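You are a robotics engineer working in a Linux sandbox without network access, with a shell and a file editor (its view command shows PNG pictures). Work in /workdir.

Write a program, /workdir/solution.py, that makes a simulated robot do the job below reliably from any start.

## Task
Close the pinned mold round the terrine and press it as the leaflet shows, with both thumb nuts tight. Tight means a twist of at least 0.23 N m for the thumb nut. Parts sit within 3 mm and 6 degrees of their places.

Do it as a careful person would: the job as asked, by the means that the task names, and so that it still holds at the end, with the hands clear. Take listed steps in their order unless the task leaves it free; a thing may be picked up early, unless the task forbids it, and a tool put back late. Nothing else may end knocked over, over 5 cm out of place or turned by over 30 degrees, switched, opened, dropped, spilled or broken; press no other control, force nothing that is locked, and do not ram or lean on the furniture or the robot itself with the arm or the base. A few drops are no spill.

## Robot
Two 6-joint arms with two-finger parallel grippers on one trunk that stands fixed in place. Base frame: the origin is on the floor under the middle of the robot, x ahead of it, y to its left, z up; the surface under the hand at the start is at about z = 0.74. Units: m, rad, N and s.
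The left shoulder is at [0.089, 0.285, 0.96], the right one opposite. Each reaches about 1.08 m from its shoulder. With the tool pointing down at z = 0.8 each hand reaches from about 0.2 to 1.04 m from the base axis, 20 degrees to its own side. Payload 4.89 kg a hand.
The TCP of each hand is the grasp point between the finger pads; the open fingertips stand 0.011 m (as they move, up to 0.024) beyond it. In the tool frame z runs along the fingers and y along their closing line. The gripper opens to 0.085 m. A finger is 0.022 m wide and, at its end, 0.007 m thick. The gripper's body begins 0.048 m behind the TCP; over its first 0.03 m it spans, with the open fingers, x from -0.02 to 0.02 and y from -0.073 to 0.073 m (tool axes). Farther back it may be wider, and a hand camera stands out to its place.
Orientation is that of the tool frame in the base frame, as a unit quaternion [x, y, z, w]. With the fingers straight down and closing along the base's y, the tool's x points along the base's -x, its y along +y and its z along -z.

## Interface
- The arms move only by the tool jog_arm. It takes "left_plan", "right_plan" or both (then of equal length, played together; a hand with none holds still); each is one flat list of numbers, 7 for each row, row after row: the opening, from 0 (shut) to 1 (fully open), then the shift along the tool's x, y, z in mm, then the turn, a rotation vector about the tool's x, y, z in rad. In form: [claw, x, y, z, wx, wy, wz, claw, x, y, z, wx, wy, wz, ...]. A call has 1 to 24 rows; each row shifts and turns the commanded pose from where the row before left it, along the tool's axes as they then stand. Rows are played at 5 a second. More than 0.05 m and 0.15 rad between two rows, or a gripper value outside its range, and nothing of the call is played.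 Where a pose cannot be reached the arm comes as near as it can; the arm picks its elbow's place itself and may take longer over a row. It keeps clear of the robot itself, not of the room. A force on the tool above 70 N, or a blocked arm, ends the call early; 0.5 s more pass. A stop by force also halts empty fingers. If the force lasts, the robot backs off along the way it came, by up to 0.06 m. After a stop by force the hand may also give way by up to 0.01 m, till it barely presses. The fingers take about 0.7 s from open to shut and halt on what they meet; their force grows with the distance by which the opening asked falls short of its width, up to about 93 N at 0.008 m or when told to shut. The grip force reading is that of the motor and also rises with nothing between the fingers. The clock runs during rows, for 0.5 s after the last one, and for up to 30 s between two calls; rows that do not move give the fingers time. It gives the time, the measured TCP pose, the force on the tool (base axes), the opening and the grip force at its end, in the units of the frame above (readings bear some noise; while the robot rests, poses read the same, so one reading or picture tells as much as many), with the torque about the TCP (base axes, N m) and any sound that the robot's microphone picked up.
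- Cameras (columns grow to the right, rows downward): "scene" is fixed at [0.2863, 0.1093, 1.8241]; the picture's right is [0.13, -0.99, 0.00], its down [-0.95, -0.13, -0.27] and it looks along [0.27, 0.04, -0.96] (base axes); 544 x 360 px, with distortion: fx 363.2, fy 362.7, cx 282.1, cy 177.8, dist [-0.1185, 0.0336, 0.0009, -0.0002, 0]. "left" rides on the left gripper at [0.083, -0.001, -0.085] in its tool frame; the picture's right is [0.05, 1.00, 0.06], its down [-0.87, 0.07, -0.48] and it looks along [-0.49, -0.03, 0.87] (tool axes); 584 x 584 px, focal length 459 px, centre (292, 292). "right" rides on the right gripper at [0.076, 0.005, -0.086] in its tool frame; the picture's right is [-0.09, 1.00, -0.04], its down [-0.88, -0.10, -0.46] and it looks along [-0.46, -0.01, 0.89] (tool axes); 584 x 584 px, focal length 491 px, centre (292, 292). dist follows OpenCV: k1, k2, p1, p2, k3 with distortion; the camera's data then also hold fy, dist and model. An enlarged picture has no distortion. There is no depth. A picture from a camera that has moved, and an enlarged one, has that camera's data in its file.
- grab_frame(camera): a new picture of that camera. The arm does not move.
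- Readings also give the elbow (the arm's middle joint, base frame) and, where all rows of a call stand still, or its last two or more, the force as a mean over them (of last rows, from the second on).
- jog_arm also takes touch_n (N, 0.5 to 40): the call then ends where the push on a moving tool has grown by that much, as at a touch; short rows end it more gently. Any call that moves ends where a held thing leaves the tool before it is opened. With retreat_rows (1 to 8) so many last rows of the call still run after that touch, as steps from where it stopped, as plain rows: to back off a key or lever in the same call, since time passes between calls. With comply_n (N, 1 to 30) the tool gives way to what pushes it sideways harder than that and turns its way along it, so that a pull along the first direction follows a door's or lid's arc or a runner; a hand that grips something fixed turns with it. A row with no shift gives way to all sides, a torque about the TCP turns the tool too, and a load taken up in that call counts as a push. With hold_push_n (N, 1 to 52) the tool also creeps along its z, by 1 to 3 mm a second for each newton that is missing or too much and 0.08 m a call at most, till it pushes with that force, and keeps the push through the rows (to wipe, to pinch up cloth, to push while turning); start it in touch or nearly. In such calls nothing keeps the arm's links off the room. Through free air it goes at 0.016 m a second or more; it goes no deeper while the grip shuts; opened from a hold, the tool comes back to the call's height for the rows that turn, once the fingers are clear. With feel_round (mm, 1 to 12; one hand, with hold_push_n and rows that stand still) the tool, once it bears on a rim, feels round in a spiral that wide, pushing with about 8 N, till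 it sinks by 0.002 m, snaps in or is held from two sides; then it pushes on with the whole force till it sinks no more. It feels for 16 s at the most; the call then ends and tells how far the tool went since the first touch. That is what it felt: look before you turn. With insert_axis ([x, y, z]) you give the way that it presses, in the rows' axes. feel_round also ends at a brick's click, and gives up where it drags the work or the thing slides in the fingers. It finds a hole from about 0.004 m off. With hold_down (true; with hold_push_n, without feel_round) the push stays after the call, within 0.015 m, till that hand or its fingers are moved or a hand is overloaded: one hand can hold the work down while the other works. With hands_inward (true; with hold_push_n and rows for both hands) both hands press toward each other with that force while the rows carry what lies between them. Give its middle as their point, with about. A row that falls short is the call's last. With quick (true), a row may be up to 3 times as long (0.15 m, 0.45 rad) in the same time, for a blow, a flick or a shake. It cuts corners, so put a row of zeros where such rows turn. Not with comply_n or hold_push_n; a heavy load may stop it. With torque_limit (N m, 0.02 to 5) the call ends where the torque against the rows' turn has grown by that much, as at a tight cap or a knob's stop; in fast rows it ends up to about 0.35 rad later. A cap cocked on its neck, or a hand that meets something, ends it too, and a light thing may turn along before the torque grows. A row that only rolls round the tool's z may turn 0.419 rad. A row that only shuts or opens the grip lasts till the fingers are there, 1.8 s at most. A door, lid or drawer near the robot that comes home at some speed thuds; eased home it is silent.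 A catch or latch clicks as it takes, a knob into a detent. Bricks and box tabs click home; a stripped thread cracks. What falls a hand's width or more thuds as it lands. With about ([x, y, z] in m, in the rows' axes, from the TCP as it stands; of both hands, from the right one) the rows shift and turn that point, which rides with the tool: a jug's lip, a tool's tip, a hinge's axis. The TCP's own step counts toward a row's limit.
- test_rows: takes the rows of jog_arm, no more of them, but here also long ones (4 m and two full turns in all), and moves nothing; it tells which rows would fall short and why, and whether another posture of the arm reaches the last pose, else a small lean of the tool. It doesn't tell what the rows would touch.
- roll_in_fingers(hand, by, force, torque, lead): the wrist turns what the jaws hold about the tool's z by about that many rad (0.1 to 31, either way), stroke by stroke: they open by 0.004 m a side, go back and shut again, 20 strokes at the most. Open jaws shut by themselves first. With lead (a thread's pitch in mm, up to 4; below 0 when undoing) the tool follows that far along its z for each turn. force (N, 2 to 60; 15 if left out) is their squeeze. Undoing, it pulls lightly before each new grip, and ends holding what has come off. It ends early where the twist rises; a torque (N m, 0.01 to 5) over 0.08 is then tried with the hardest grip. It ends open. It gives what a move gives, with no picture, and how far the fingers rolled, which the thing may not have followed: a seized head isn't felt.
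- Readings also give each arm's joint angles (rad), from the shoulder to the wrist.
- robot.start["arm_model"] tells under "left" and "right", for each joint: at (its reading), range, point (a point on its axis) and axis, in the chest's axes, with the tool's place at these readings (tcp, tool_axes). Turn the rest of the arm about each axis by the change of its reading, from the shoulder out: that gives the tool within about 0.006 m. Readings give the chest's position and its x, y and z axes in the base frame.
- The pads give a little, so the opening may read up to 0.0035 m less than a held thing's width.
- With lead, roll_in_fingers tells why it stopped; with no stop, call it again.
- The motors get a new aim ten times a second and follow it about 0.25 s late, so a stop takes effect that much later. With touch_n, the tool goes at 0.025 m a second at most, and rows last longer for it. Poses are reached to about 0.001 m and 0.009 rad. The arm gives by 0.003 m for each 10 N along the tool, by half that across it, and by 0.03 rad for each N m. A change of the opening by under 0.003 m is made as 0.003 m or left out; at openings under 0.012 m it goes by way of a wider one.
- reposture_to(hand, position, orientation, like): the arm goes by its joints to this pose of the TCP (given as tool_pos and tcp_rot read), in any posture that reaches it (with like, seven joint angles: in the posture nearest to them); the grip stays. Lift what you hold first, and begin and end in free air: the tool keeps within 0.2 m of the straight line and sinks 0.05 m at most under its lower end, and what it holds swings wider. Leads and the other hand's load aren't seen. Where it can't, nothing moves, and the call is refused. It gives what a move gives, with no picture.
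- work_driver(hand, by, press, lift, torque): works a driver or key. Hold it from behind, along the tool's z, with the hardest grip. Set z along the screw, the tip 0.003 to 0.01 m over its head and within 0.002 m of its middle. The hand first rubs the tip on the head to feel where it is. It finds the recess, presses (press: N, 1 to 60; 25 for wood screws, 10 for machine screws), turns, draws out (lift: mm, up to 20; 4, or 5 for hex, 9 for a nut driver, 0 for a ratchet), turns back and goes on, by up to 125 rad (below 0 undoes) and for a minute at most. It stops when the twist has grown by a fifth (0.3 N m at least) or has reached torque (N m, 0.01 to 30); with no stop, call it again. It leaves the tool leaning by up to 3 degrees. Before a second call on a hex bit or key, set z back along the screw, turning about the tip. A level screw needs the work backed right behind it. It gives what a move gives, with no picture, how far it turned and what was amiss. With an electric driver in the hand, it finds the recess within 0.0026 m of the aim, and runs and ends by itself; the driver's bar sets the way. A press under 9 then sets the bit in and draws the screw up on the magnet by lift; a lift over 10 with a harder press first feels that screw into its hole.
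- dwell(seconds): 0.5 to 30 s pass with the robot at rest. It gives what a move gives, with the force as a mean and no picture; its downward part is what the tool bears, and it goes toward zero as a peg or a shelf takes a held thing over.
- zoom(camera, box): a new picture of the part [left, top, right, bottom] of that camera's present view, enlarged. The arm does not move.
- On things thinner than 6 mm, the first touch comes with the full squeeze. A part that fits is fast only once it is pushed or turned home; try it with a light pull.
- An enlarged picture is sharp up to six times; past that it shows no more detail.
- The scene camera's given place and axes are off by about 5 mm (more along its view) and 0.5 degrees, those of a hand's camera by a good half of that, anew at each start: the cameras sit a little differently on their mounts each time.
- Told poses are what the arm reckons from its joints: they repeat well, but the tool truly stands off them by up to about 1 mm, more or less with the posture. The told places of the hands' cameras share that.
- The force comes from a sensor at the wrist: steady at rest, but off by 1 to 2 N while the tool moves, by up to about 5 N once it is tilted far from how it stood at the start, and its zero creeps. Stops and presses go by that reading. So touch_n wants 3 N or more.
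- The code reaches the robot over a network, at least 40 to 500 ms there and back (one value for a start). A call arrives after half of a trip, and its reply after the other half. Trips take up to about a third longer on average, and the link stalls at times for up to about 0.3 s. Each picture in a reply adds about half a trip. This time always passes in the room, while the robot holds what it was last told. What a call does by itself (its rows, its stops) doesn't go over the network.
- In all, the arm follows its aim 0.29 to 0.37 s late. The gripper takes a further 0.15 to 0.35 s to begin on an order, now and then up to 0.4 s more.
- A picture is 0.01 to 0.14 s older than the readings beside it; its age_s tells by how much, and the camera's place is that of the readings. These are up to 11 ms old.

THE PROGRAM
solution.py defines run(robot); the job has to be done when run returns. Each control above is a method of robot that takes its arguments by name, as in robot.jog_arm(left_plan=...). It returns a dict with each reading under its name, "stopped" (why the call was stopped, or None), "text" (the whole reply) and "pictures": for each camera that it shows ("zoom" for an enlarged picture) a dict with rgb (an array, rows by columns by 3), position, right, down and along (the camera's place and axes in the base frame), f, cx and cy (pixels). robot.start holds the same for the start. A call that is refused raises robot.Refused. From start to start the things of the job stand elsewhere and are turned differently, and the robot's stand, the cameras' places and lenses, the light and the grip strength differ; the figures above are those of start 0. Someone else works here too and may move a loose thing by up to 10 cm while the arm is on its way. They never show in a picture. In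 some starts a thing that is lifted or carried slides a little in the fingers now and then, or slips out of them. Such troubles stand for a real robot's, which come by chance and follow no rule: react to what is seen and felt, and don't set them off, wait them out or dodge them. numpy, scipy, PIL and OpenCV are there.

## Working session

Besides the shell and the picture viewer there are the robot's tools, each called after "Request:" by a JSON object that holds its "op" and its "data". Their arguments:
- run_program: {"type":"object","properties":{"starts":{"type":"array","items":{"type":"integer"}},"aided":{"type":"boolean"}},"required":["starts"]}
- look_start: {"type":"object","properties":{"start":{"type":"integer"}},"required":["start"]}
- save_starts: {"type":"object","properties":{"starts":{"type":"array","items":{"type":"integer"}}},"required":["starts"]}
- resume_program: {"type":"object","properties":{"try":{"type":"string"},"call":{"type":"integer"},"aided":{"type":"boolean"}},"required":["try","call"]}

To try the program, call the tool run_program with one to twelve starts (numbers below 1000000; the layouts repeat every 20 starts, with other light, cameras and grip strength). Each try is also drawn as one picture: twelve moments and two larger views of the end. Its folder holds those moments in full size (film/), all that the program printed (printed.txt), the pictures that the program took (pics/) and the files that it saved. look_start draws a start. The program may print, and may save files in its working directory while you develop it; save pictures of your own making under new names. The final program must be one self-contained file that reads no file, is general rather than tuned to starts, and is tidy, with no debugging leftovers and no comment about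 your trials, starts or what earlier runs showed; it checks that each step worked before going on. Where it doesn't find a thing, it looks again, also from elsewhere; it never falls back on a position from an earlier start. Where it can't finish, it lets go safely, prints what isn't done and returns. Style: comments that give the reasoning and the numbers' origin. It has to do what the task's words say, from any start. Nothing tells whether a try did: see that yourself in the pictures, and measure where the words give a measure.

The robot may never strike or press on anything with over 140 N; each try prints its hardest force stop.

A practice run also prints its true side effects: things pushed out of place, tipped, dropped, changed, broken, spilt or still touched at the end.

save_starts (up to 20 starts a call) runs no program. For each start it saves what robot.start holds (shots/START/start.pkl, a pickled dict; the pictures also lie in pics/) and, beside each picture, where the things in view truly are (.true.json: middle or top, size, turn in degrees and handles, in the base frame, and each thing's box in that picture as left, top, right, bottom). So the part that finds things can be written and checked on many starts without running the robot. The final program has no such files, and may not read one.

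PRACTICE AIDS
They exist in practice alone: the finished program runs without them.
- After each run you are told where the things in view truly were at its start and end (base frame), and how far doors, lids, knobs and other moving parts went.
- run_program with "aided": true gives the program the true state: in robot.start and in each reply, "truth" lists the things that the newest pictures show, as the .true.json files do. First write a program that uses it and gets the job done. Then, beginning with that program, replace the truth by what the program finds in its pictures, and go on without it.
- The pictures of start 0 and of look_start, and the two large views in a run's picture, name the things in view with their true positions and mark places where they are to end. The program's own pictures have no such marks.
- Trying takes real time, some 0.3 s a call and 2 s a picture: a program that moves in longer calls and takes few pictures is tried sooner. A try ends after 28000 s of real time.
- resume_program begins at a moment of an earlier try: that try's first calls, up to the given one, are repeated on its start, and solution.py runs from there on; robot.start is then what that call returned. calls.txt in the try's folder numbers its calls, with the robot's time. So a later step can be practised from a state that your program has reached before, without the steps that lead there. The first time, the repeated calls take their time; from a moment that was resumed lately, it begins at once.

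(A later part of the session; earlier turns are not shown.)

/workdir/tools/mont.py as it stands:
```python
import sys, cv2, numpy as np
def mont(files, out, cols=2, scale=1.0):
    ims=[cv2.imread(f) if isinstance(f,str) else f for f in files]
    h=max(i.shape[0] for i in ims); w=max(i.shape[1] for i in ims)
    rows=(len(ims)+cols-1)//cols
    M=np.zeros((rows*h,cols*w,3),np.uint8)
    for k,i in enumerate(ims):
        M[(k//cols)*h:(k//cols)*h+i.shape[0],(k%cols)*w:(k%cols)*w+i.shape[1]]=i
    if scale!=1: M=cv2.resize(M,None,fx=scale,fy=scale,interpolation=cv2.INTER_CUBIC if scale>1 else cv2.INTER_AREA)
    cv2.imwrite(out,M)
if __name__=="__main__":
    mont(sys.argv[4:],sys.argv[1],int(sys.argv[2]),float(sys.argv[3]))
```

View /workdir/v/a.png

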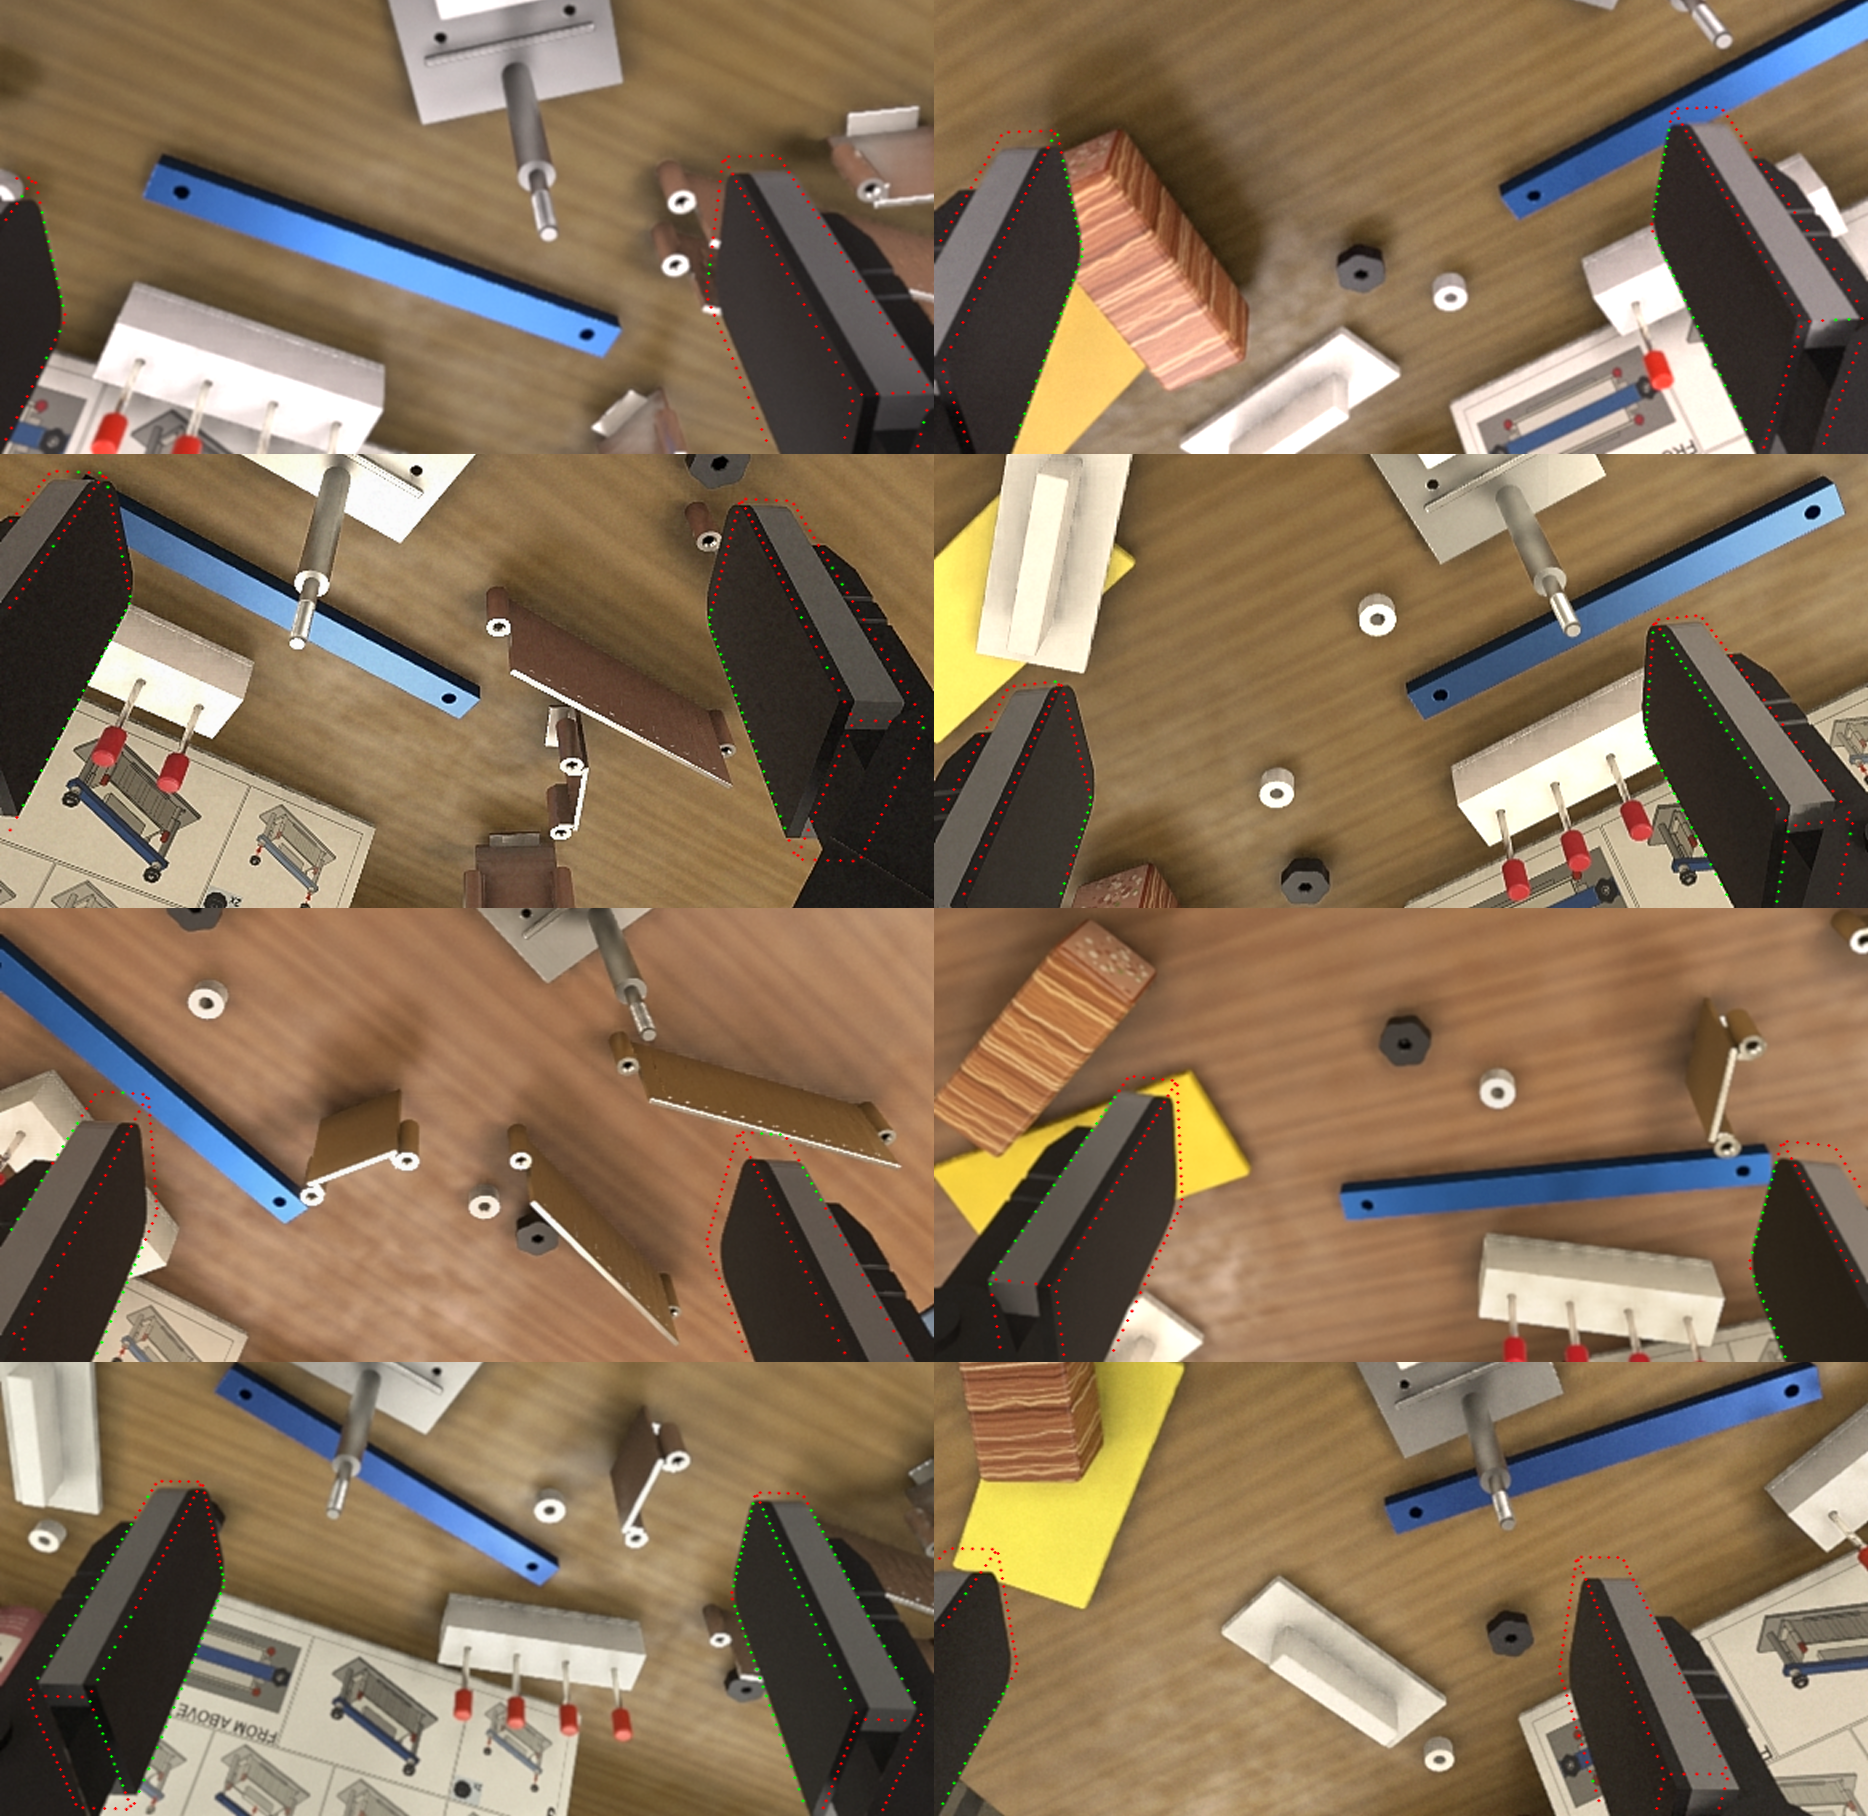

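```bash
cd /workdir && ls -la . src tools exp && cat src/a_head.py src/b_geom.py
```

```text
.:
total 56
drwxr-xr-x 11 agent agent 4096 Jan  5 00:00 .
drwxr-xr-x 22 root  root  4096 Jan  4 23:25 ..
drwxr-xr-x  2 agent agent 4096 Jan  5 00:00 data
drwxr-xr-x  2 agent agent 4096 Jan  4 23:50 exp
drwxr-xr-x  2 agent agent 4096 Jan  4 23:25 pics
drwxr-xr-x 27 agent agent 4096 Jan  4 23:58 runs
drwxr-xr-x 22 agent agent 4096 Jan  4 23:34 shots
-rw-r--r--  1 agent agent 4307 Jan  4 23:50 solution.py
drwxr-xr-x  2 agent agent 4096 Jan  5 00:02 src
drwxr-xr-x  3 agent agent 4096 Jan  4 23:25 start0
drwxr-xr-x  2 agent agent 4096 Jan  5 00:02 tools
drwxr-xr-x  2 agent agent 4096 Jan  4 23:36 v

exp:
total 32
drwxr-xr-x  2 agent agent 4096 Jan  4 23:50 .
drwxr-xr-x 11 agent agent 4096 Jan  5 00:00 ..
-rw-r--r--  1 agent agent 1206 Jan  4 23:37 e1.py
-rw-r--r--  1 agent agent 2244 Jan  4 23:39 e2.py
-rw-r--r--  1 agent agent 1099 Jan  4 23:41 e3.py
-rw-r--r--  1 agent agent 1610 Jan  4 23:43 e4.py
-rw-r--r--  1 agent agent 2073 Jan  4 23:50 e5.py
-rw-r--r--  1 agent agent 2234 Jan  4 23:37 lib0.py

src:
total 40
drwxr-xr-x  2 agent agent 4096 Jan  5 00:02 .
drwxr-xr-x 11 agent agent 4096 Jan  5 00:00 ..
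-rw-r--r--  1 agent agent  182 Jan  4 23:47 a_head.py
-rw-r--r--  1 agent agent 5958 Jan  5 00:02 b_geom.py
-rw-r--r--  1 agent agent 5543 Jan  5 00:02 c_parts.py
-rw-r--r--  1 agent agent 8643 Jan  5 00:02 d_vision.py

tools:
total 44
drwxr-xr-x  2 agent agent 4096 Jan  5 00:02 .
drwxr-xr-x 11 agent agent 4096 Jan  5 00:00 ..
-rw-r--r--  1 agent agent 1287 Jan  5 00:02 cal1.py
-rw-r--r--  1 agent agent 5239 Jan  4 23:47 meas.py
-rw-r--r--  1 agent agent 1435 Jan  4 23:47 meas1.py
-rw-r--r--  1 agent agent 2072 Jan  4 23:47 meas2.py
-rw-r--r--  1 agent agent  628 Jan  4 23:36 mont.py
-rw-r--r--  1 agent agent  965 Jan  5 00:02 off.py
-rw-r--r--  1 agent agent  876 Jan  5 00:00 topview.py
-rw-r--r--  1 agent agent  301 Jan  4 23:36 truth.py
"""Closes the pinned mold round the terrine and presses it, in the leaflet's order."""

import itertools

import cv2
import numpy as np
from scipy.spatial.transform import Rotation


# ---------------------------------------------------------------------------
# Poses: 4 x 4 matrices, with all lengths in millimetres
# ---------------------------------------------------------------------------

def shift(x=0.0, y=0.0, z=0.0):
    pose = np.eye(4)
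    pose[:3, 3] = x, y, z
    return pose


def turn(x=0.0, y=0.0, z=0.0):
    """The turn by a rotation vector."""
    pose = np.eye(4)
    pose[:3, :3] = cv2.Rodrigues(np.array([x, y, z], float))[0]
    return pose


def inverse(pose):
    return np.linalg.inv(pose)


def apply(pose, points):
    return np.asarray(points, float) @ pose[:3, :3].T + pose[:3, 3]


def rotvec(pose):
    return Rotation.from_matrix(pose[:3, :3]).as_rotvec()


def yaw_of(pose):
    return np.arctan2(pose[1, 0], pose[0, 0])


def tilt_of(pose):
    return np.arccos(np.clip(pose[2, 2], -1, 1))


def wrap(angle, period=2 * np.pi):
    return (angle + period / 2) % period - period / 2


def norm(vectors):
    return np.linalg.norm(vectors, axis=-1)


def unit(vectors):
    return vectors / np.maximum(norm(vectors), 1e-9)[..., None]


def stroke(start, end, step):
    """Evenly spread points of a straight edge, each with the edge's direction."""
    count = max(2, int(norm(end - start) / step + 0.37))
    points = start + np.outer((np.arange(count) + 0.5) / count, end - start)
    return points, np.tile(unit(end - start), (count, 1))


class Box:
    """A box between two corners, its edges rounded by a radius."""

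    def __init__(self, low, high, radius=0.0, creases=True):
        self.low, self.high = np.minimum(low, high).astype(float), np.maximum(low, high).astype(float)
        self.radius, self.creases = radius, creases
        self.slack = 0.15 + 0.35 * radius

    def edges(self, eye, step):
        """The edges that face an eye. A rounded edge shows where the line of sight grazes it."""
        inner = np.array([self.low + self.radius, self.high - self.radius])
        for axis, side_a, side_b in itertools.product(range(3), (0, 1), (0, 1)):
            a, b = (axis + 1) % 3, (axis + 2) % 3
            ends, outward = inner.copy(), np.zeros(3)
            ends[:, a], ends[:, b] = inner[side_a, a], inner[side_b, b]
            outward[[a, b]] = 2 * side_a - 1, 2 * side_b - 1
            faces_seen = int(np.sum(((eye - ends[0]) * outward)[[a, b]] > self.radius))
            if faces_seen == 1:
                graze = unit(np.cross(eye - ends[0], ends[1] - ends[0]))
                yield stroke(*(ends + self.radius * graze * np.sign(graze @ outward)), step)
            elif faces_seen == 2 and self.creases:
                yield stroke(*(ends + self.radius * unit(outward)), step)

    def hides(self, points, rays, grow):
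        """Which rays, each from its point to the eye, pass through the solid."""
        rays = np.where(np.abs(rays) < 1e-9, 1e-9, rays)
        first, second = (self.low - grow - points) / rays, (self.high + grow - points) / rays
        return np.maximum(np.minimum(first, second).max(1), 0) < np.maximum(first, second).min(1)

    def corners(self):
        return np.array(list(itertools.product(*zip(self.low, self.high))))


class Tube:
    """An upright cylinder, with the radii of the bores that show on its ends."""

    def __init__(self, x, y, girth, bottom, top, bores=(), radius=0.0, lobes=0.0):
        self.middle, self.girth, self.bottom, self.top = np.array([x, y], float), girth, bottom, top
        self.bores, self.radius, self.lobes = bores, radius, lobes
        self.slack = 0.15 + 0.35 * radius + lobes * girth
        self.low, self.high = np.append(self.middle - girth, bottom), np.append(self.middle + girth, top)

    def ring(self, girth, z, step):
        count = max(12, int(2 * np.pi * girth / step * 1.5 + 0.37))
        angle = np.arange(count) * 2 * np.pi / count
        outward = np.stack([np.cos(angle), np.sin(angle), 0 * angle], 1)
        points = np.append(self.middle, z) + outward * (girth * (1 + self.lobes * np.cos(6 * angle)))[:, None]
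        return points, unit(np.roll(points, -1, 0) - np.roll(points, 1, 0)), outward

    def edges(self, eye, step):
        for z, up in ((self.top, 1), (self.bottom, -1)):
            end_seen = (eye[2] - z) * up > 0
            points, along, outward = self.ring(self.girth - self.radius, z - up * self.radius, step)
            side_seen = np.sum((eye - points) * outward, 1) > 0
            keep = side_seen != end_seen if self.radius else side_seen | end_seen
            graze = unit(np.cross(eye - points, along))
            graze *= np.sign(np.sum(graze * (outward + [0, 0, up]), 1))[:, None]
            if end_seen or self.top > self.bottom:
                yield (points + self.radius * graze)[keep], along[keep]
            for bore in self.bores if end_seen else ():
                yield self.ring(bore, z, step)[:2]
        if self.top > self.bottom:
            across = unit(np.cross(eye - np.append(self.middle, 0), [0, 0, 1]))
            rim = self.ring(self.girth, 0, 1.0)[0]
            for foot in rim[[np.argmin(rim @ across), np.argmax(rim @ across)]]:
                yield stroke(foot + [0, 0, self.bottom + self.radius], foot + [0, 0, self.top - self.radius], step)

    def hides(self, points, rays, grow):
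        rays = np.where(np.abs(rays) < 1e-9, 1e-9, rays)
        off, flat = points[:, :2] - self.middle, rays[:, :2]
        square = np.sum(flat * flat, 1)
        nearest = -np.sum(off * flat, 1) / square
        chord = nearest ** 2 - (np.sum(off * off, 1) - (self.girth + grow) ** 2) / square
        half = np.sqrt(np.maximum(chord, 0))
        ends = (np.array([[self.bottom - grow], [self.top + grow]]) - points[:, 2]) / rays[:, 2]
        enter = np.maximum(np.maximum(nearest - half, ends.min(0)), 0)
        return (enter < np.minimum(nearest + half, ends.max(0))) & (self.top > self.bottom)

    def corners(self):
        return np.vstack([self.ring(self.girth, z, 8.0)[0] for z in (self.bottom, self.top)])
```

```bash
cd /workdir && cat src/c_parts.py src/d_vision.py
```

```text
# ---------------------------------------------------------------------------
# The parts of the press and the gripper, as boxes and cylinders
# ---------------------------------------------------------------------------

SIDES = (1, -1)
DOWN = turn(y=np.pi)

# The proportions were measured in close-ups, on a base 290 mm long. All parts grow
# and shrink with the base, so its measured length gives every other size.
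PLATE_TOP, PAD_TOP, WALL_HEIGHT, TERRINE_HEIGHT = 10.0, 16.0, 62.0, 48.0
HOLE_X, HOLE_Y, POST_X, SHOULDER, STUD_TOP = 96.5, 34.0, 127.0, 102.0, 142.0
PIN_SHAFT, PIN_HEAD, BAR_HEIGHT, SPACER_HEIGHT, NUT_HEIGHT = 66.0, 20.0, 12.0, 12.0, 17.0
RACK_TOP, RACK_FLOOR, RACK_HOLES = 35.0, 6.5, (-60.0, -20.0, 20.0, 60.0)

# How often a part looks the same in one full turn (0: it is round).
SYMMETRY = {"base": 2, "terrine": 2, "long wall": 2, "short wall": 1, "pin": 0, "plate": 2, "bar": 2,
            "spacer": 0, "nut": 6, "rack": 2}


def make_shapes(size):
    """Each part stands on z = 0, its length along x. A short wall has its knuckles on the y axis."""

    def box(x0, x1, y0, y1, z0, z1, radius=0.3, creases=True):
        return Box(size * np.array([x0, y0, z0]), size * np.array([x1, y1, z1]), size * radius, creases)

    def tube(x, y, girth, z0, z1, bores=(), radius=0.0, lobes=0.0):
        return Tube(*size * np.array([x, y, girth, z0, z1]), size * np.array(bores), size * radius, lobes)

    base = [box(-145, 145, -55, 55, 0, PLATE_TOP, 0), box(-84.5, 84.5, -31.5, 31.5, 8, PAD_TOP, 0.6)]
    long_wall = [box(-88.5, 88.5, -1.8, 1.8, 0, WALL_HEIGHT)]
    short_wall = [box(-11.1, -7.5, -31.3, 31.3, 0, WALL_HEIGHT), box(-8.5, 6.3, -20, 20, 0, 3)]
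    bar = [box(-145, 145, -12, 12, 0, BAR_HEIGHT)]
    for side in SIDES:
        base += [box(-60, 60, 36.6 * side, 40.4 * side, 8, 13, 0.5),
                 box(104.5 * side, 108.3 * side, -45, 45, 8, 13, 0.5),
                 tube(POST_X * side, 0, 8, PLATE_TOP, SHOULDER),
                 tube(POST_X * side, 0, 3.9, SHOULDER - 3, STUD_TOP, radius=1.2)]
        base += [tube(HOLE_X * side, HOLE_Y * other, 3.2, PLATE_TOP, PLATE_TOP) for other in SIDES]
        long_wall += [tube(HOLE_X * side, 0, 7, 0, 30.5, [4.2])]
        short_wall += [tube(0, HOLE_Y * side, 7, 31, WALL_HEIGHT, [4.2]),
                       box(-8.5, 1.7, 25 * side, 28.5 * side, 31, WALL_HEIGHT)]
        bar += [tube(POST_X * side, 0, 4.5, BAR_HEIGHT, BAR_HEIGHT)]
    return {
        "base": base, "long wall": long_wall, "short wall": short_wall, "bar": bar,
        "terrine": [box(-82.5, 82.5, -29, 29, 0, TERRINE_HEIGHT, 5, False)],
        "plate": [box(-84, 84, -31, 31, 0, 8, 0.8), box(-55, 55, -8, 8, 6, 38, 0.8)],
        "pin": [tube(0, 0, 2.5, 0, PIN_SHAFT + 2, radius=0.8),
                tube(0, 0, 7, PIN_SHAFT, PIN_SHAFT + PIN_HEAD, radius=2)],
        "spacer": [tube(0, 0, 11, 0, SPACER_HEIGHT, [4.6])],
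        "nut": [tube(0, 0, 15.4, 0, NUT_HEIGHT, [4.6], lobes=0.04)],
        "rack": [box(-80, 80, -22, 22, 0, RACK_TOP)],
    }


def fingertip(opening):
    """How far the fingertips stand beyond the TCP: they swing on 57.5 mm links, from 11 to 24 mm."""
    return np.sqrt(57.5 ** 2 - (opening / 2 - 5.7) ** 2) - 33.1


def pad_shapes(opening):
    tip = fingertip(opening)
    return [Box((-11, side * opening / 2, tip - 37.5), (11, side * (opening / 2 + 7), tip)) for side in SIDES]


def hand_shapes(opening, camera):
    """The gripper in its tool frame, from the pads up to the wrist, as its side views show it."""
    tip, half = fingertip(opening), opening / 2
    shapes = pad_shapes(opening)
    for side in SIDES:
        shapes += [Box((-8, side * (half + 2), tip - 45), (8, side * (half + 14), tip - 6)),
                   Box((-19.5, side * max(half - 12, 0), -70), (19.5, side * (half + 14), tip - 38))]
        for share in np.linspace(0, 1, 5):
            out = (1 - share) * (half + 33) + share * (63 + opening / 8.5)
            low = (1 - share) * (tip - 42) - share * 60
            shapes.append(Box((-13.5, side * half, -100), (13.5, side * out, low)))
    return shapes + [Box((-20, -43, -105), (20, 43, -48)), Box((-56, -18, -122), (-30, 18, -79)),
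                     Tube(0, 0, 40, -200, -100), Tube(0, 0, 60, -300, -190),
                     Box(camera + [-18, -16, -32], camera + [24, 16, 5])]


class Body:
    """A thing in the room. Its pose may be a function, to follow what a fit is still working out."""

    def __init__(self, kind, shapes, pose):
        self.kind, self.shapes, self.pose = kind, shapes, pose

    def now(self):
        return self.pose() if callable(self.pose) else self.pose

    def at(self, pose):
        return Body(self.kind, self.shapes, pose)

    def edges(self, eye, step):
        """The edge points in sight from an eye, in the body's frame, and the edges' directions there."""
        eye = apply(inverse(self.now()), eye)
        pieces = [piece for shape in self.shapes for piece in shape.edges(eye, step)]
        points, along = (np.vstack(column) for column in zip(*pieces))
        hidden = np.zeros(len(points), bool)
        for shape in self.shapes:
            hidden |= shape.hides(points, eye - points, -shape.slack)
        return points[~hidden], along[~hidden]

    def hides(self, points, eye, grow):
        back = inverse(self.now())
        points, eye = apply(back, points), apply(back, eye)
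        hidden = np.zeros(len(points), bool)
        for shape in self.shapes:
            hidden |= shape.hides(points, eye - points, grow)
        return hidden


# ---------------------------------------------------------------------------
# Seeing: the parts' edges are laid over the pictures and moved until they match
# ---------------------------------------------------------------------------

# A change of log colour per pixel that counts as half an edge; wood grain stays well below it.
EDGE = 0.045


def camera_pose(picture):
    pose = shift(*1000 * np.asarray(picture["position"]))
    axes = np.array([picture["right"], picture["down"], picture["along"]]).T
    pose[:3, :3] = Rotation.from_matrix(axes).as_matrix()
    return pose


def pick_pixels(image, pixels, way=cv2.INTER_LINEAR):
    return cv2.remap(image, pixels.astype(np.float32), None, way)


class View:
    """A hand camera's picture, with the pose and the opening that the hand had."""

    def __init__(self, picture, hand):
        self.hand, self.opening = hand, hand.opening
        self.tool = camera_pose(picture) @ inverse(hand.told_mount)
        self.rgb = np.ascontiguousarray(picture["rgb"], np.uint8)
        self.size = np.array(self.rgb.shape[1::-1])
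        # The told centre counts from the picture's corner, OpenCV from the first pixel's middle.
        self.focal, self.centre = picture["f"], np.array([picture["cx"], picture["cy"]]) - 0.5
        # The logarithm makes edges independent of the exposure; the offset tames the grain in the dark.
        tone = np.log(self.rgb.astype(np.float32) + np.float32(0.2 * np.median(self.rgb) + 8))
        tone = cv2.GaussianBlur(tone, (0, 0), 0.8)
        self.slopes = [cv2.Sobel(tone, -1, *order, scale=1 / 8) for order in ((1, 0), (0, 1))]
        # Edges as complex numbers: their strength (0 to 1) and twice the angle of their normal.
        edges = np.sum((self.slopes[0] + 1j * self.slopes[1]) ** 2, 2)
        self.edges = (edges / (np.abs(edges) + EDGE ** 2)).astype(np.complex64)
        self.error = Unknown(np.eye(4), 0)

    def now(self):
        return self.tool @ self.hand.mount() @ self.error()

    def project(self, points):
        seen = apply(inverse(self.now()), points)
        return seen[..., :2] / np.maximum(seen[..., 2:], 1) * self.focal + self.centre

    def inside(self, pixels, border=3):
        return np.all((pixels > border) & (pixels < self.size - 1 - border), -1)

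    def fingers(self):
        """What of its own hand can get in the camera's way."""
        return Body("hand", hand_shapes(self.opening, np.zeros(3))[:-3], self.tool)

    def colours(self, points):
        pixels = self.project(points)
        pixels = pixels[self.inside(pixels) & ~self.fingers().hides(points, self.now()[:3, 3], 2)]
        return self.rgb[tuple(np.round(pixels).astype(int).T[::-1])].astype(float)


class Unknown:
    """A pose known to within a spread: three shifts, three turns and a growth, about a pivot frame."""

    def __init__(self, pose, spread, pivot=None):
        pivot = np.eye(4) if pivot is None else pivot
        self.before, self.after = pose @ pivot, inverse(pivot)
        self.spread, self.offset = np.zeros(7), np.zeros(7)
        self.spread[:np.size(spread)] = spread

    def __call__(self):
        change = shift(*self.offset[:3]) @ turn(*self.offset[3:6])
        change[:3, :3] *= 1 + self.offset[6]
        return self.before @ change @ self.after


class Outline:
    """The edge points of one body that one view should show."""

    def __init__(self, view, body, others):
        self.view, self.body = view, body
        eye, pose = view.now()[:3, 3], body.now()
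        # A point about every sixth pixel: closer ones would share their noise.
        points, along = body.edges(eye, np.clip(6 * norm(eye - pose[:3, 3]) / view.focal, 1.5, 4))
        world = apply(pose, points)
        keep = view.inside(view.project(world))
        for other in others + ([] if body.kind == "pads" else [view.fingers()]):
            if other is not body and keep.any():
                keep[keep] = ~other.hides(world[keep], eye, 1.5 if other.kind == "hand" else -0.2)
        self.points, self.along = points[keep], along[keep]

    def pixels(self):
        return self.view.project(apply(self.body.now(), self.points))

    def normals(self):
        along = unit(self.view.project(apply(self.body.now(), self.points + 0.1 * self.along)) - self.pixels())
        return along[:, ::-1] * [-1, 1]

    def motion(self, unknown, index):
        """How the points move in the picture with one of an unknown's seven numbers."""
        before = self.pixels()
        unknown.offset[index] += 1e-5
        after = self.pixels()
        unknown.offset[index] -= 1e-5
        return (after - before) / 1e-5

    def nearest_edges(self, reach):
        """For each point, the way along its normal to the likeliest edge, and that edge's strength."""
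        normals = self.normals()
        ways = np.linspace(-1, 1, 41) * (2 * reach + 1)
        line = self.pixels()[:, None] + normals[:, None] * ways[:, None]
        sideways, downward = (pick_pixels(slope, line, cv2.INTER_CUBIC) for slope in self.view.slopes)
        across = norm(sideways * normals[:, None, :1] + downward * normals[:, None, 1:]) ** 2
        along = norm(sideways * normals[:, None, 1:] - downward * normals[:, None, :1]) ** 2
        strength = np.zeros_like(across)
        peaks = (across[:, 1:-1] >= across[:, 2:]) & (across[:, 1:-1] > across[:, :-2])
        strength[:, 1:-1] = peaks * (across / (across + 2 * along + EDGE ** 2))[:, 1:-1]
        best = np.argmax(strength * np.exp(-0.5 * (ways / reach) ** 2), 1)
        return ways[best], strength[np.arange(len(best)), best]

    def support(self):
        ways, strength = self.nearest_edges(1.0)
        return strength * np.exp(-0.5 * (ways / 1.2) ** 2)


def outlines(views, bodies, others=()):
    found = [Outline(view, body, [*bodies, *others]) for view in views for body in bodies]
    return [line for line in found if len(line.points) >= 8]


def match(lines):
    """The share of the outlines' points that lie on an edge of their picture."""
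    return float(np.mean(np.concatenate([line.support() for line in lines]))) if lines else 0.0


def scan(lines, unknown, ranges):
    """Tries a grid of offsets and keeps the best, so that a fit does not settle on a neighbouring edge."""
    motions = [np.stack([line.motion(unknown, index) for index in ranges], -1) for line in lines]
    moved = [(line, motion) for line, motion in zip(lines, motions) if np.abs(motion).max() > 1e-3]
    if not moved:
        return
    speed = np.percentile(np.vstack([np.linalg.norm(motion, axis=1) for _, motion in moved]), 80, axis=0)
    most = {1: 60, 2: 40, 3: 11}[len(ranges)]
    axes = [np.linspace(-far, far, 2 * int(np.clip(far * fast / 1.5, 1, most)) + 1)
            for far, fast in zip(ranges.values(), speed)]
    grid = np.stack(np.meshgrid(*axes), -1).reshape(-1, len(ranges)).astype(np.float32)
    total = np.zeros(len(grid))
    thin = max(1, sum(len(line.points) for line, _ in moved) // 300)
    for line, motion in moved:
        pixels = line.pixels()[::thin].astype(np.float32) + np.tensordot(grid, motion[::thin].astype(np.float32), (1, 2))
        edges = pick_pixels(line.view.edges.view(np.float32).reshape(*line.view.edges.shape, 2), pixels)
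        wanted = (line.normals()[::thin] @ [1, 1j]) ** 2
        total += np.maximum(edges[..., 0] * wanted.real + edges[..., 1] * wanted.imag, 0).sum(1)
    # Of two equally good offsets the smaller one wins.
    total *= 1 - 0.03 * np.mean((grid / list(ranges.values())) ** 2, 1)
    unknown.offset[list(ranges)] += grid[np.argmax(total)]


def fit(lines, unknowns, reaches=(3, 2, 1.5, 1, 1, 0.8)):
    """Robust least squares on the edges' distances, each unknown held to its spread."""
    free = [(unknown, index) for unknown in unknowns for index in np.flatnonzero(unknown.spread)]
    stiffness = np.array([unknown.spread[index] ** -2.0 for unknown, index in free])
    moves = [np.stack([np.sum(line.motion(*number) * line.normals(), 1) for number in free], 1) for line in lines]
    for reach in reaches:
        system = np.diag(stiffness)
        pull = -stiffness * [unknown.offset[index] for unknown, index in free]
        for line, move in zip(lines, moves):
            ways, strength = line.nearest_edges(reach)
            # Points of one edge share their errors, hence less than a full weight each.
            weights = 0.5 * strength / (1 + (ways / reach) ** 2) ** 2
            system += move.T @ (move * weights[:, None])
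            pull += move.T @ (weights * ways)
        for (unknown, index), change in zip(free, np.linalg.solve(system, pull)):
            unknown.offset[index] += change
```

```bash
cd /workdir && cat tools/off.py tools/cal1.py exp/lib0.py exp/e5.py
```

```text
import sys, pickle, glob, time, os
for f in sorted(glob.glob('/workdir/src/*.py')): exec(compile(open(f).read(),f,'exec'))
sys.path.insert(0,'/workdir/tools')
from mont import mont
np.set_printoptions(precision=2,suppress=True,linewidth=200)
class FakeHand:
    def __init__(s,start,h):
        T=shift(*1000*np.array(start[h+'_tool_pos'])); T[:3,:3]=Rotation.from_quat(start[h+'_tcp_rot']).as_matrix()
        s.told_mount=inverse(T)@camera_pose(start['pictures'][h]); s.mount=Unknown(s.told_mount,[3,3,7,.006,.006,.006]); s.opening=85.1; s.name=h
def draw(view,lines,zoom=1):
    im=cv2.resize(view.rgb[...,::-1],None,fx=zoom,fy=zoom,interpolation=cv2.INTER_CUBIC)
    im=np.clip(im*min(2.0,110/np.median(im)),0,255).astype(np.uint8)
    for l in lines:
        if l.view is view:
            for p,w in zip(l.pixels(),l.support()): cv2.circle(im,tuple(np.round(((p+.5)*zoom-.5)*8).astype(int)),7,(0,255,0) if w>0.4 else (0,0,255),-1,cv2.LINE_AA,3)
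    return im
from off import *
ims=[]
for st in map(int,sys.argv[1:]):
    log=pickle.load(open(f'/workdir/data/{st}.pkl','rb'))
    t=[t for t in log['start']['truth'] if 'base' in t['name']][0]
    for h in ('left','right'):
        t0=time.time()
        H=FakeHand(log['start'],h); views=[View(c['pic'],H) for c in log['cal'] if c['h']==h]
        s=t['size'][0]/.29
        U=Unknown(shift(t['centre'][0]*1000,t['centre'][1]*1000,t['foot_top_z'][0]*1000)@turn(z=np.radians(t['yaw'])),[10,10,10,.001,.001,.1,.03])
        B=Body('base',make_shapes(s)['base'],U)
        for v in views: v.error=Unknown(np.eye(4),[.15,.15,.15,.0004,.0004,.0004])
        for rs in ((8,8,6,6,4,4),(3,2,1.5,1,1,.8)):
            L=outlines(views,[B]); fit(L,[U,H.mount]+[v.error for v in views],rs)
        out=[]
        LP=[]
        for k in (0,1):
            PU=Unknown(views[0].tool,[2,2,2]); P=Body('pads',pad_shapes(85.1)[k:k+1],PU); l=outlines(views[:1],[P]); LP+=l
        print(st,h,'base',U.offset[:3],round(s*(1+U.offset[6]),4),'mount',H.mount.offset[:3],H.mount.offset[3:6]*1000,'match',[round(match([l]),2) for l in L],'verr',np.abs([v.error.offset[3:6]*1000 for v in views]).max().round(2),round(time.time()-t0,1))
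        ims.append(draw(views[0],LP,1.6)[480:])
mont(ims[:8],'/workdir/v/a.png',2,1)
import numpy as np, pickle, time
from scipy.spatial.transform import Rotation as Rot
DOWN = np.diag([-1.0, 1.0, -1.0])
def rz(a): return Rot.from_rotvec([0,0,a]).as_matrix()
def ry(a): return Rot.from_rotvec([0,a,0]).as_matrix()
def rx(a): return Rot.from_rotvec([a,0,0]).as_matrix()
class Bot:
    def __init__(s, robot):
        s.r=robot; s.last=dict(robot.start); s.claw={'left':1.0,'right':1.0}
    def pose(s,h):
        return np.array(s.last[h+'_tool_pos']), Rot.from_quat(s.last[h+'_tcp_rot']).as_matrix()
    def rows(s,h,p,R,step=0.04,astep=0.14,n=None):
        p0,R0=s.pose(h); p=np.array(p,float)
        w=Rot.from_matrix(R0.T@R).as_rotvec()
        if n is None: n=int(max(1,np.ceil(np.linalg.norm(p-p0)/step),np.ceil(np.linalg.norm(w)/astep)))
        out=[];Rk=R0
        for k in range(n):
            out.append([s.claw[h],*(Rk.T@(p-p0)/n*1000),*(w/n)]); Rk=Rk@Rot.from_rotvec(w/n).as_matrix()
        return out
    def jog(s,h,rows,**kw):
        for i in range(0,len(rows),24):
            r=s.r.jog_arm(**{h+'_plan':[float(x) for row in rows[i:i+24] for x in row]},**kw)
            s.last.update(r)
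            if r['stopped']: print('STOP',r['stopped']); break
        return r
    def move(s,h,p,R,step=0.04,**kw):
        t=time.time()
        r=s.jog(h,s.rows(h,p,R,step),**kw)
        p1,R1=s.pose(h)
        print('move',h,'t',r['t'],'err',np.round((p1-p)*1000,1),np.round(Rot.from_matrix(R1@R.T).as_rotvec(),4),'F',r[h+'_wrist_force'],'real',round(time.time()-t,2),list(r.get('pictures',{})))
        return r
    def grip(s,h,w,n=1):
        s.claw[h]=w/0.085
        r=s.jog(h,[[s.claw[h],0,0,0,0,0,0]]*n)
        print('grip',h,w,'t',r['t'],r[h+'_opening'],r[h+'_grip_force'],r[h+'_wrist_force'])
        return r
    def mount(s,h):
        pic=s.r.start['pictures'][h]
        p=np.array(s.r.start[h+'_tool_pos']);R=Rot.from_quat(s.r.start[h+'_tcp_rot']).as_matrix()
        return R.T@(pic['position']-p), R.T@np.array([pic['right'],pic['down'],pic['along']]).T
    def aim(s,h,target,R,dist,v=-0.25):
        mp,mR=s.mount(h)
        d=mR@np.array([0,v,1]); d/=np.linalg.norm(d)
        return np.array(target)-R@(mp+d*dist)
def things(r,name): return [t for t in r['truth'] if t['name']==name]
import cv2
def run(robot):
    b=Bot(robot); T=robot.start; log={'start':robot.start,'scene':[],'cal':[],'hover':[]}
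    base=things(T,'terrine press base')[0]; z0=base['foot_top_z'][0]; Z=[[1,0,0,0,0,0,0]]
    def both(pl,Rl,pr,Rr):
        n=max(len(b.rows('left',pl,Rl,0.048)),len(b.rows('right',pr,Rr,0.048)))
        r=robot.jog_arm(left_plan=[float(x) for row in b.rows('left',pl,Rl,n=n) for x in row],right_plan=[float(x) for row in b.rows('right',pr,Rr,n=n) for x in row]); b.last.update(r); print(r['stopped'],r['left_tool_pos'],r['right_tool_pos'])
    PK={'left':[0.3,0.78,1.06],'right':[0.3,-0.78,1.06]}
    both(PK['left'],DOWN,PK['right'],DOWN)
    r=robot.grab_frame(camera='scene'); log['whole']=r['pictures']['scene']; log['truth']=r['truth']
    for j in range(3):
        for i in range(3):
            x=i*170;y=j*112
            log['scene'].append(robot.zoom(camera='scene',box=[x,y,x+204,y+136])['pictures']['zoom'])
    def go(h,p,R):
        b.jog(h,b.rows(h,p,R,0.048)+Z); e=b.pose(h)[0]-p
        if np.linalg.norm(e)>0.003: print('short',h,p,e)
    def shot(h):
        return dict(h=h,pic=robot.zoom(camera=h,box=[0,0,584,584])['pictures']['zoom'],pose=b.pose(h),opening=b.last[h+'_opening'])
    c=np.array([*base['centre'][:2],z0+0.03])
    for h,sg in (('left',1),('right',-1)):
        for yaw,tilt,dist in ((30,0,0.44),(-60,0,0.36),(-150,0,0.44),(-90,-35,0.55)):
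            R=rz(np.radians(sg*yaw))@DOWN@ry(np.radians(tilt))
            go(h,b.aim(h,c,R,dist,-0.15),R); log['cal'].append(shot(h))
        seen=set()
        for t in log['truth']:
            if t['centre'][1]*sg<0 or t['name'] in seen or 'base' in t['name']: continue
            seen.add(t['name'])
            y=t['yaw']+(90 if 'short' in t['name'] else 0)
            y=(y+90)%180-90 if max(t['size'][:2])>0.05 else 0
            R=rz(np.radians(y))@DOWN
            go(h,np.array([*t['centre'][:2],z0+0.21])+R@[max(t['size'][:2])/2-0.06,0,0],R); log['hover'].append(dict(shot(h),thing=t))
        go(h,np.array(PK[h]),DOWN)
    pickle.dump(log,open('log.pkl','wb'))
```

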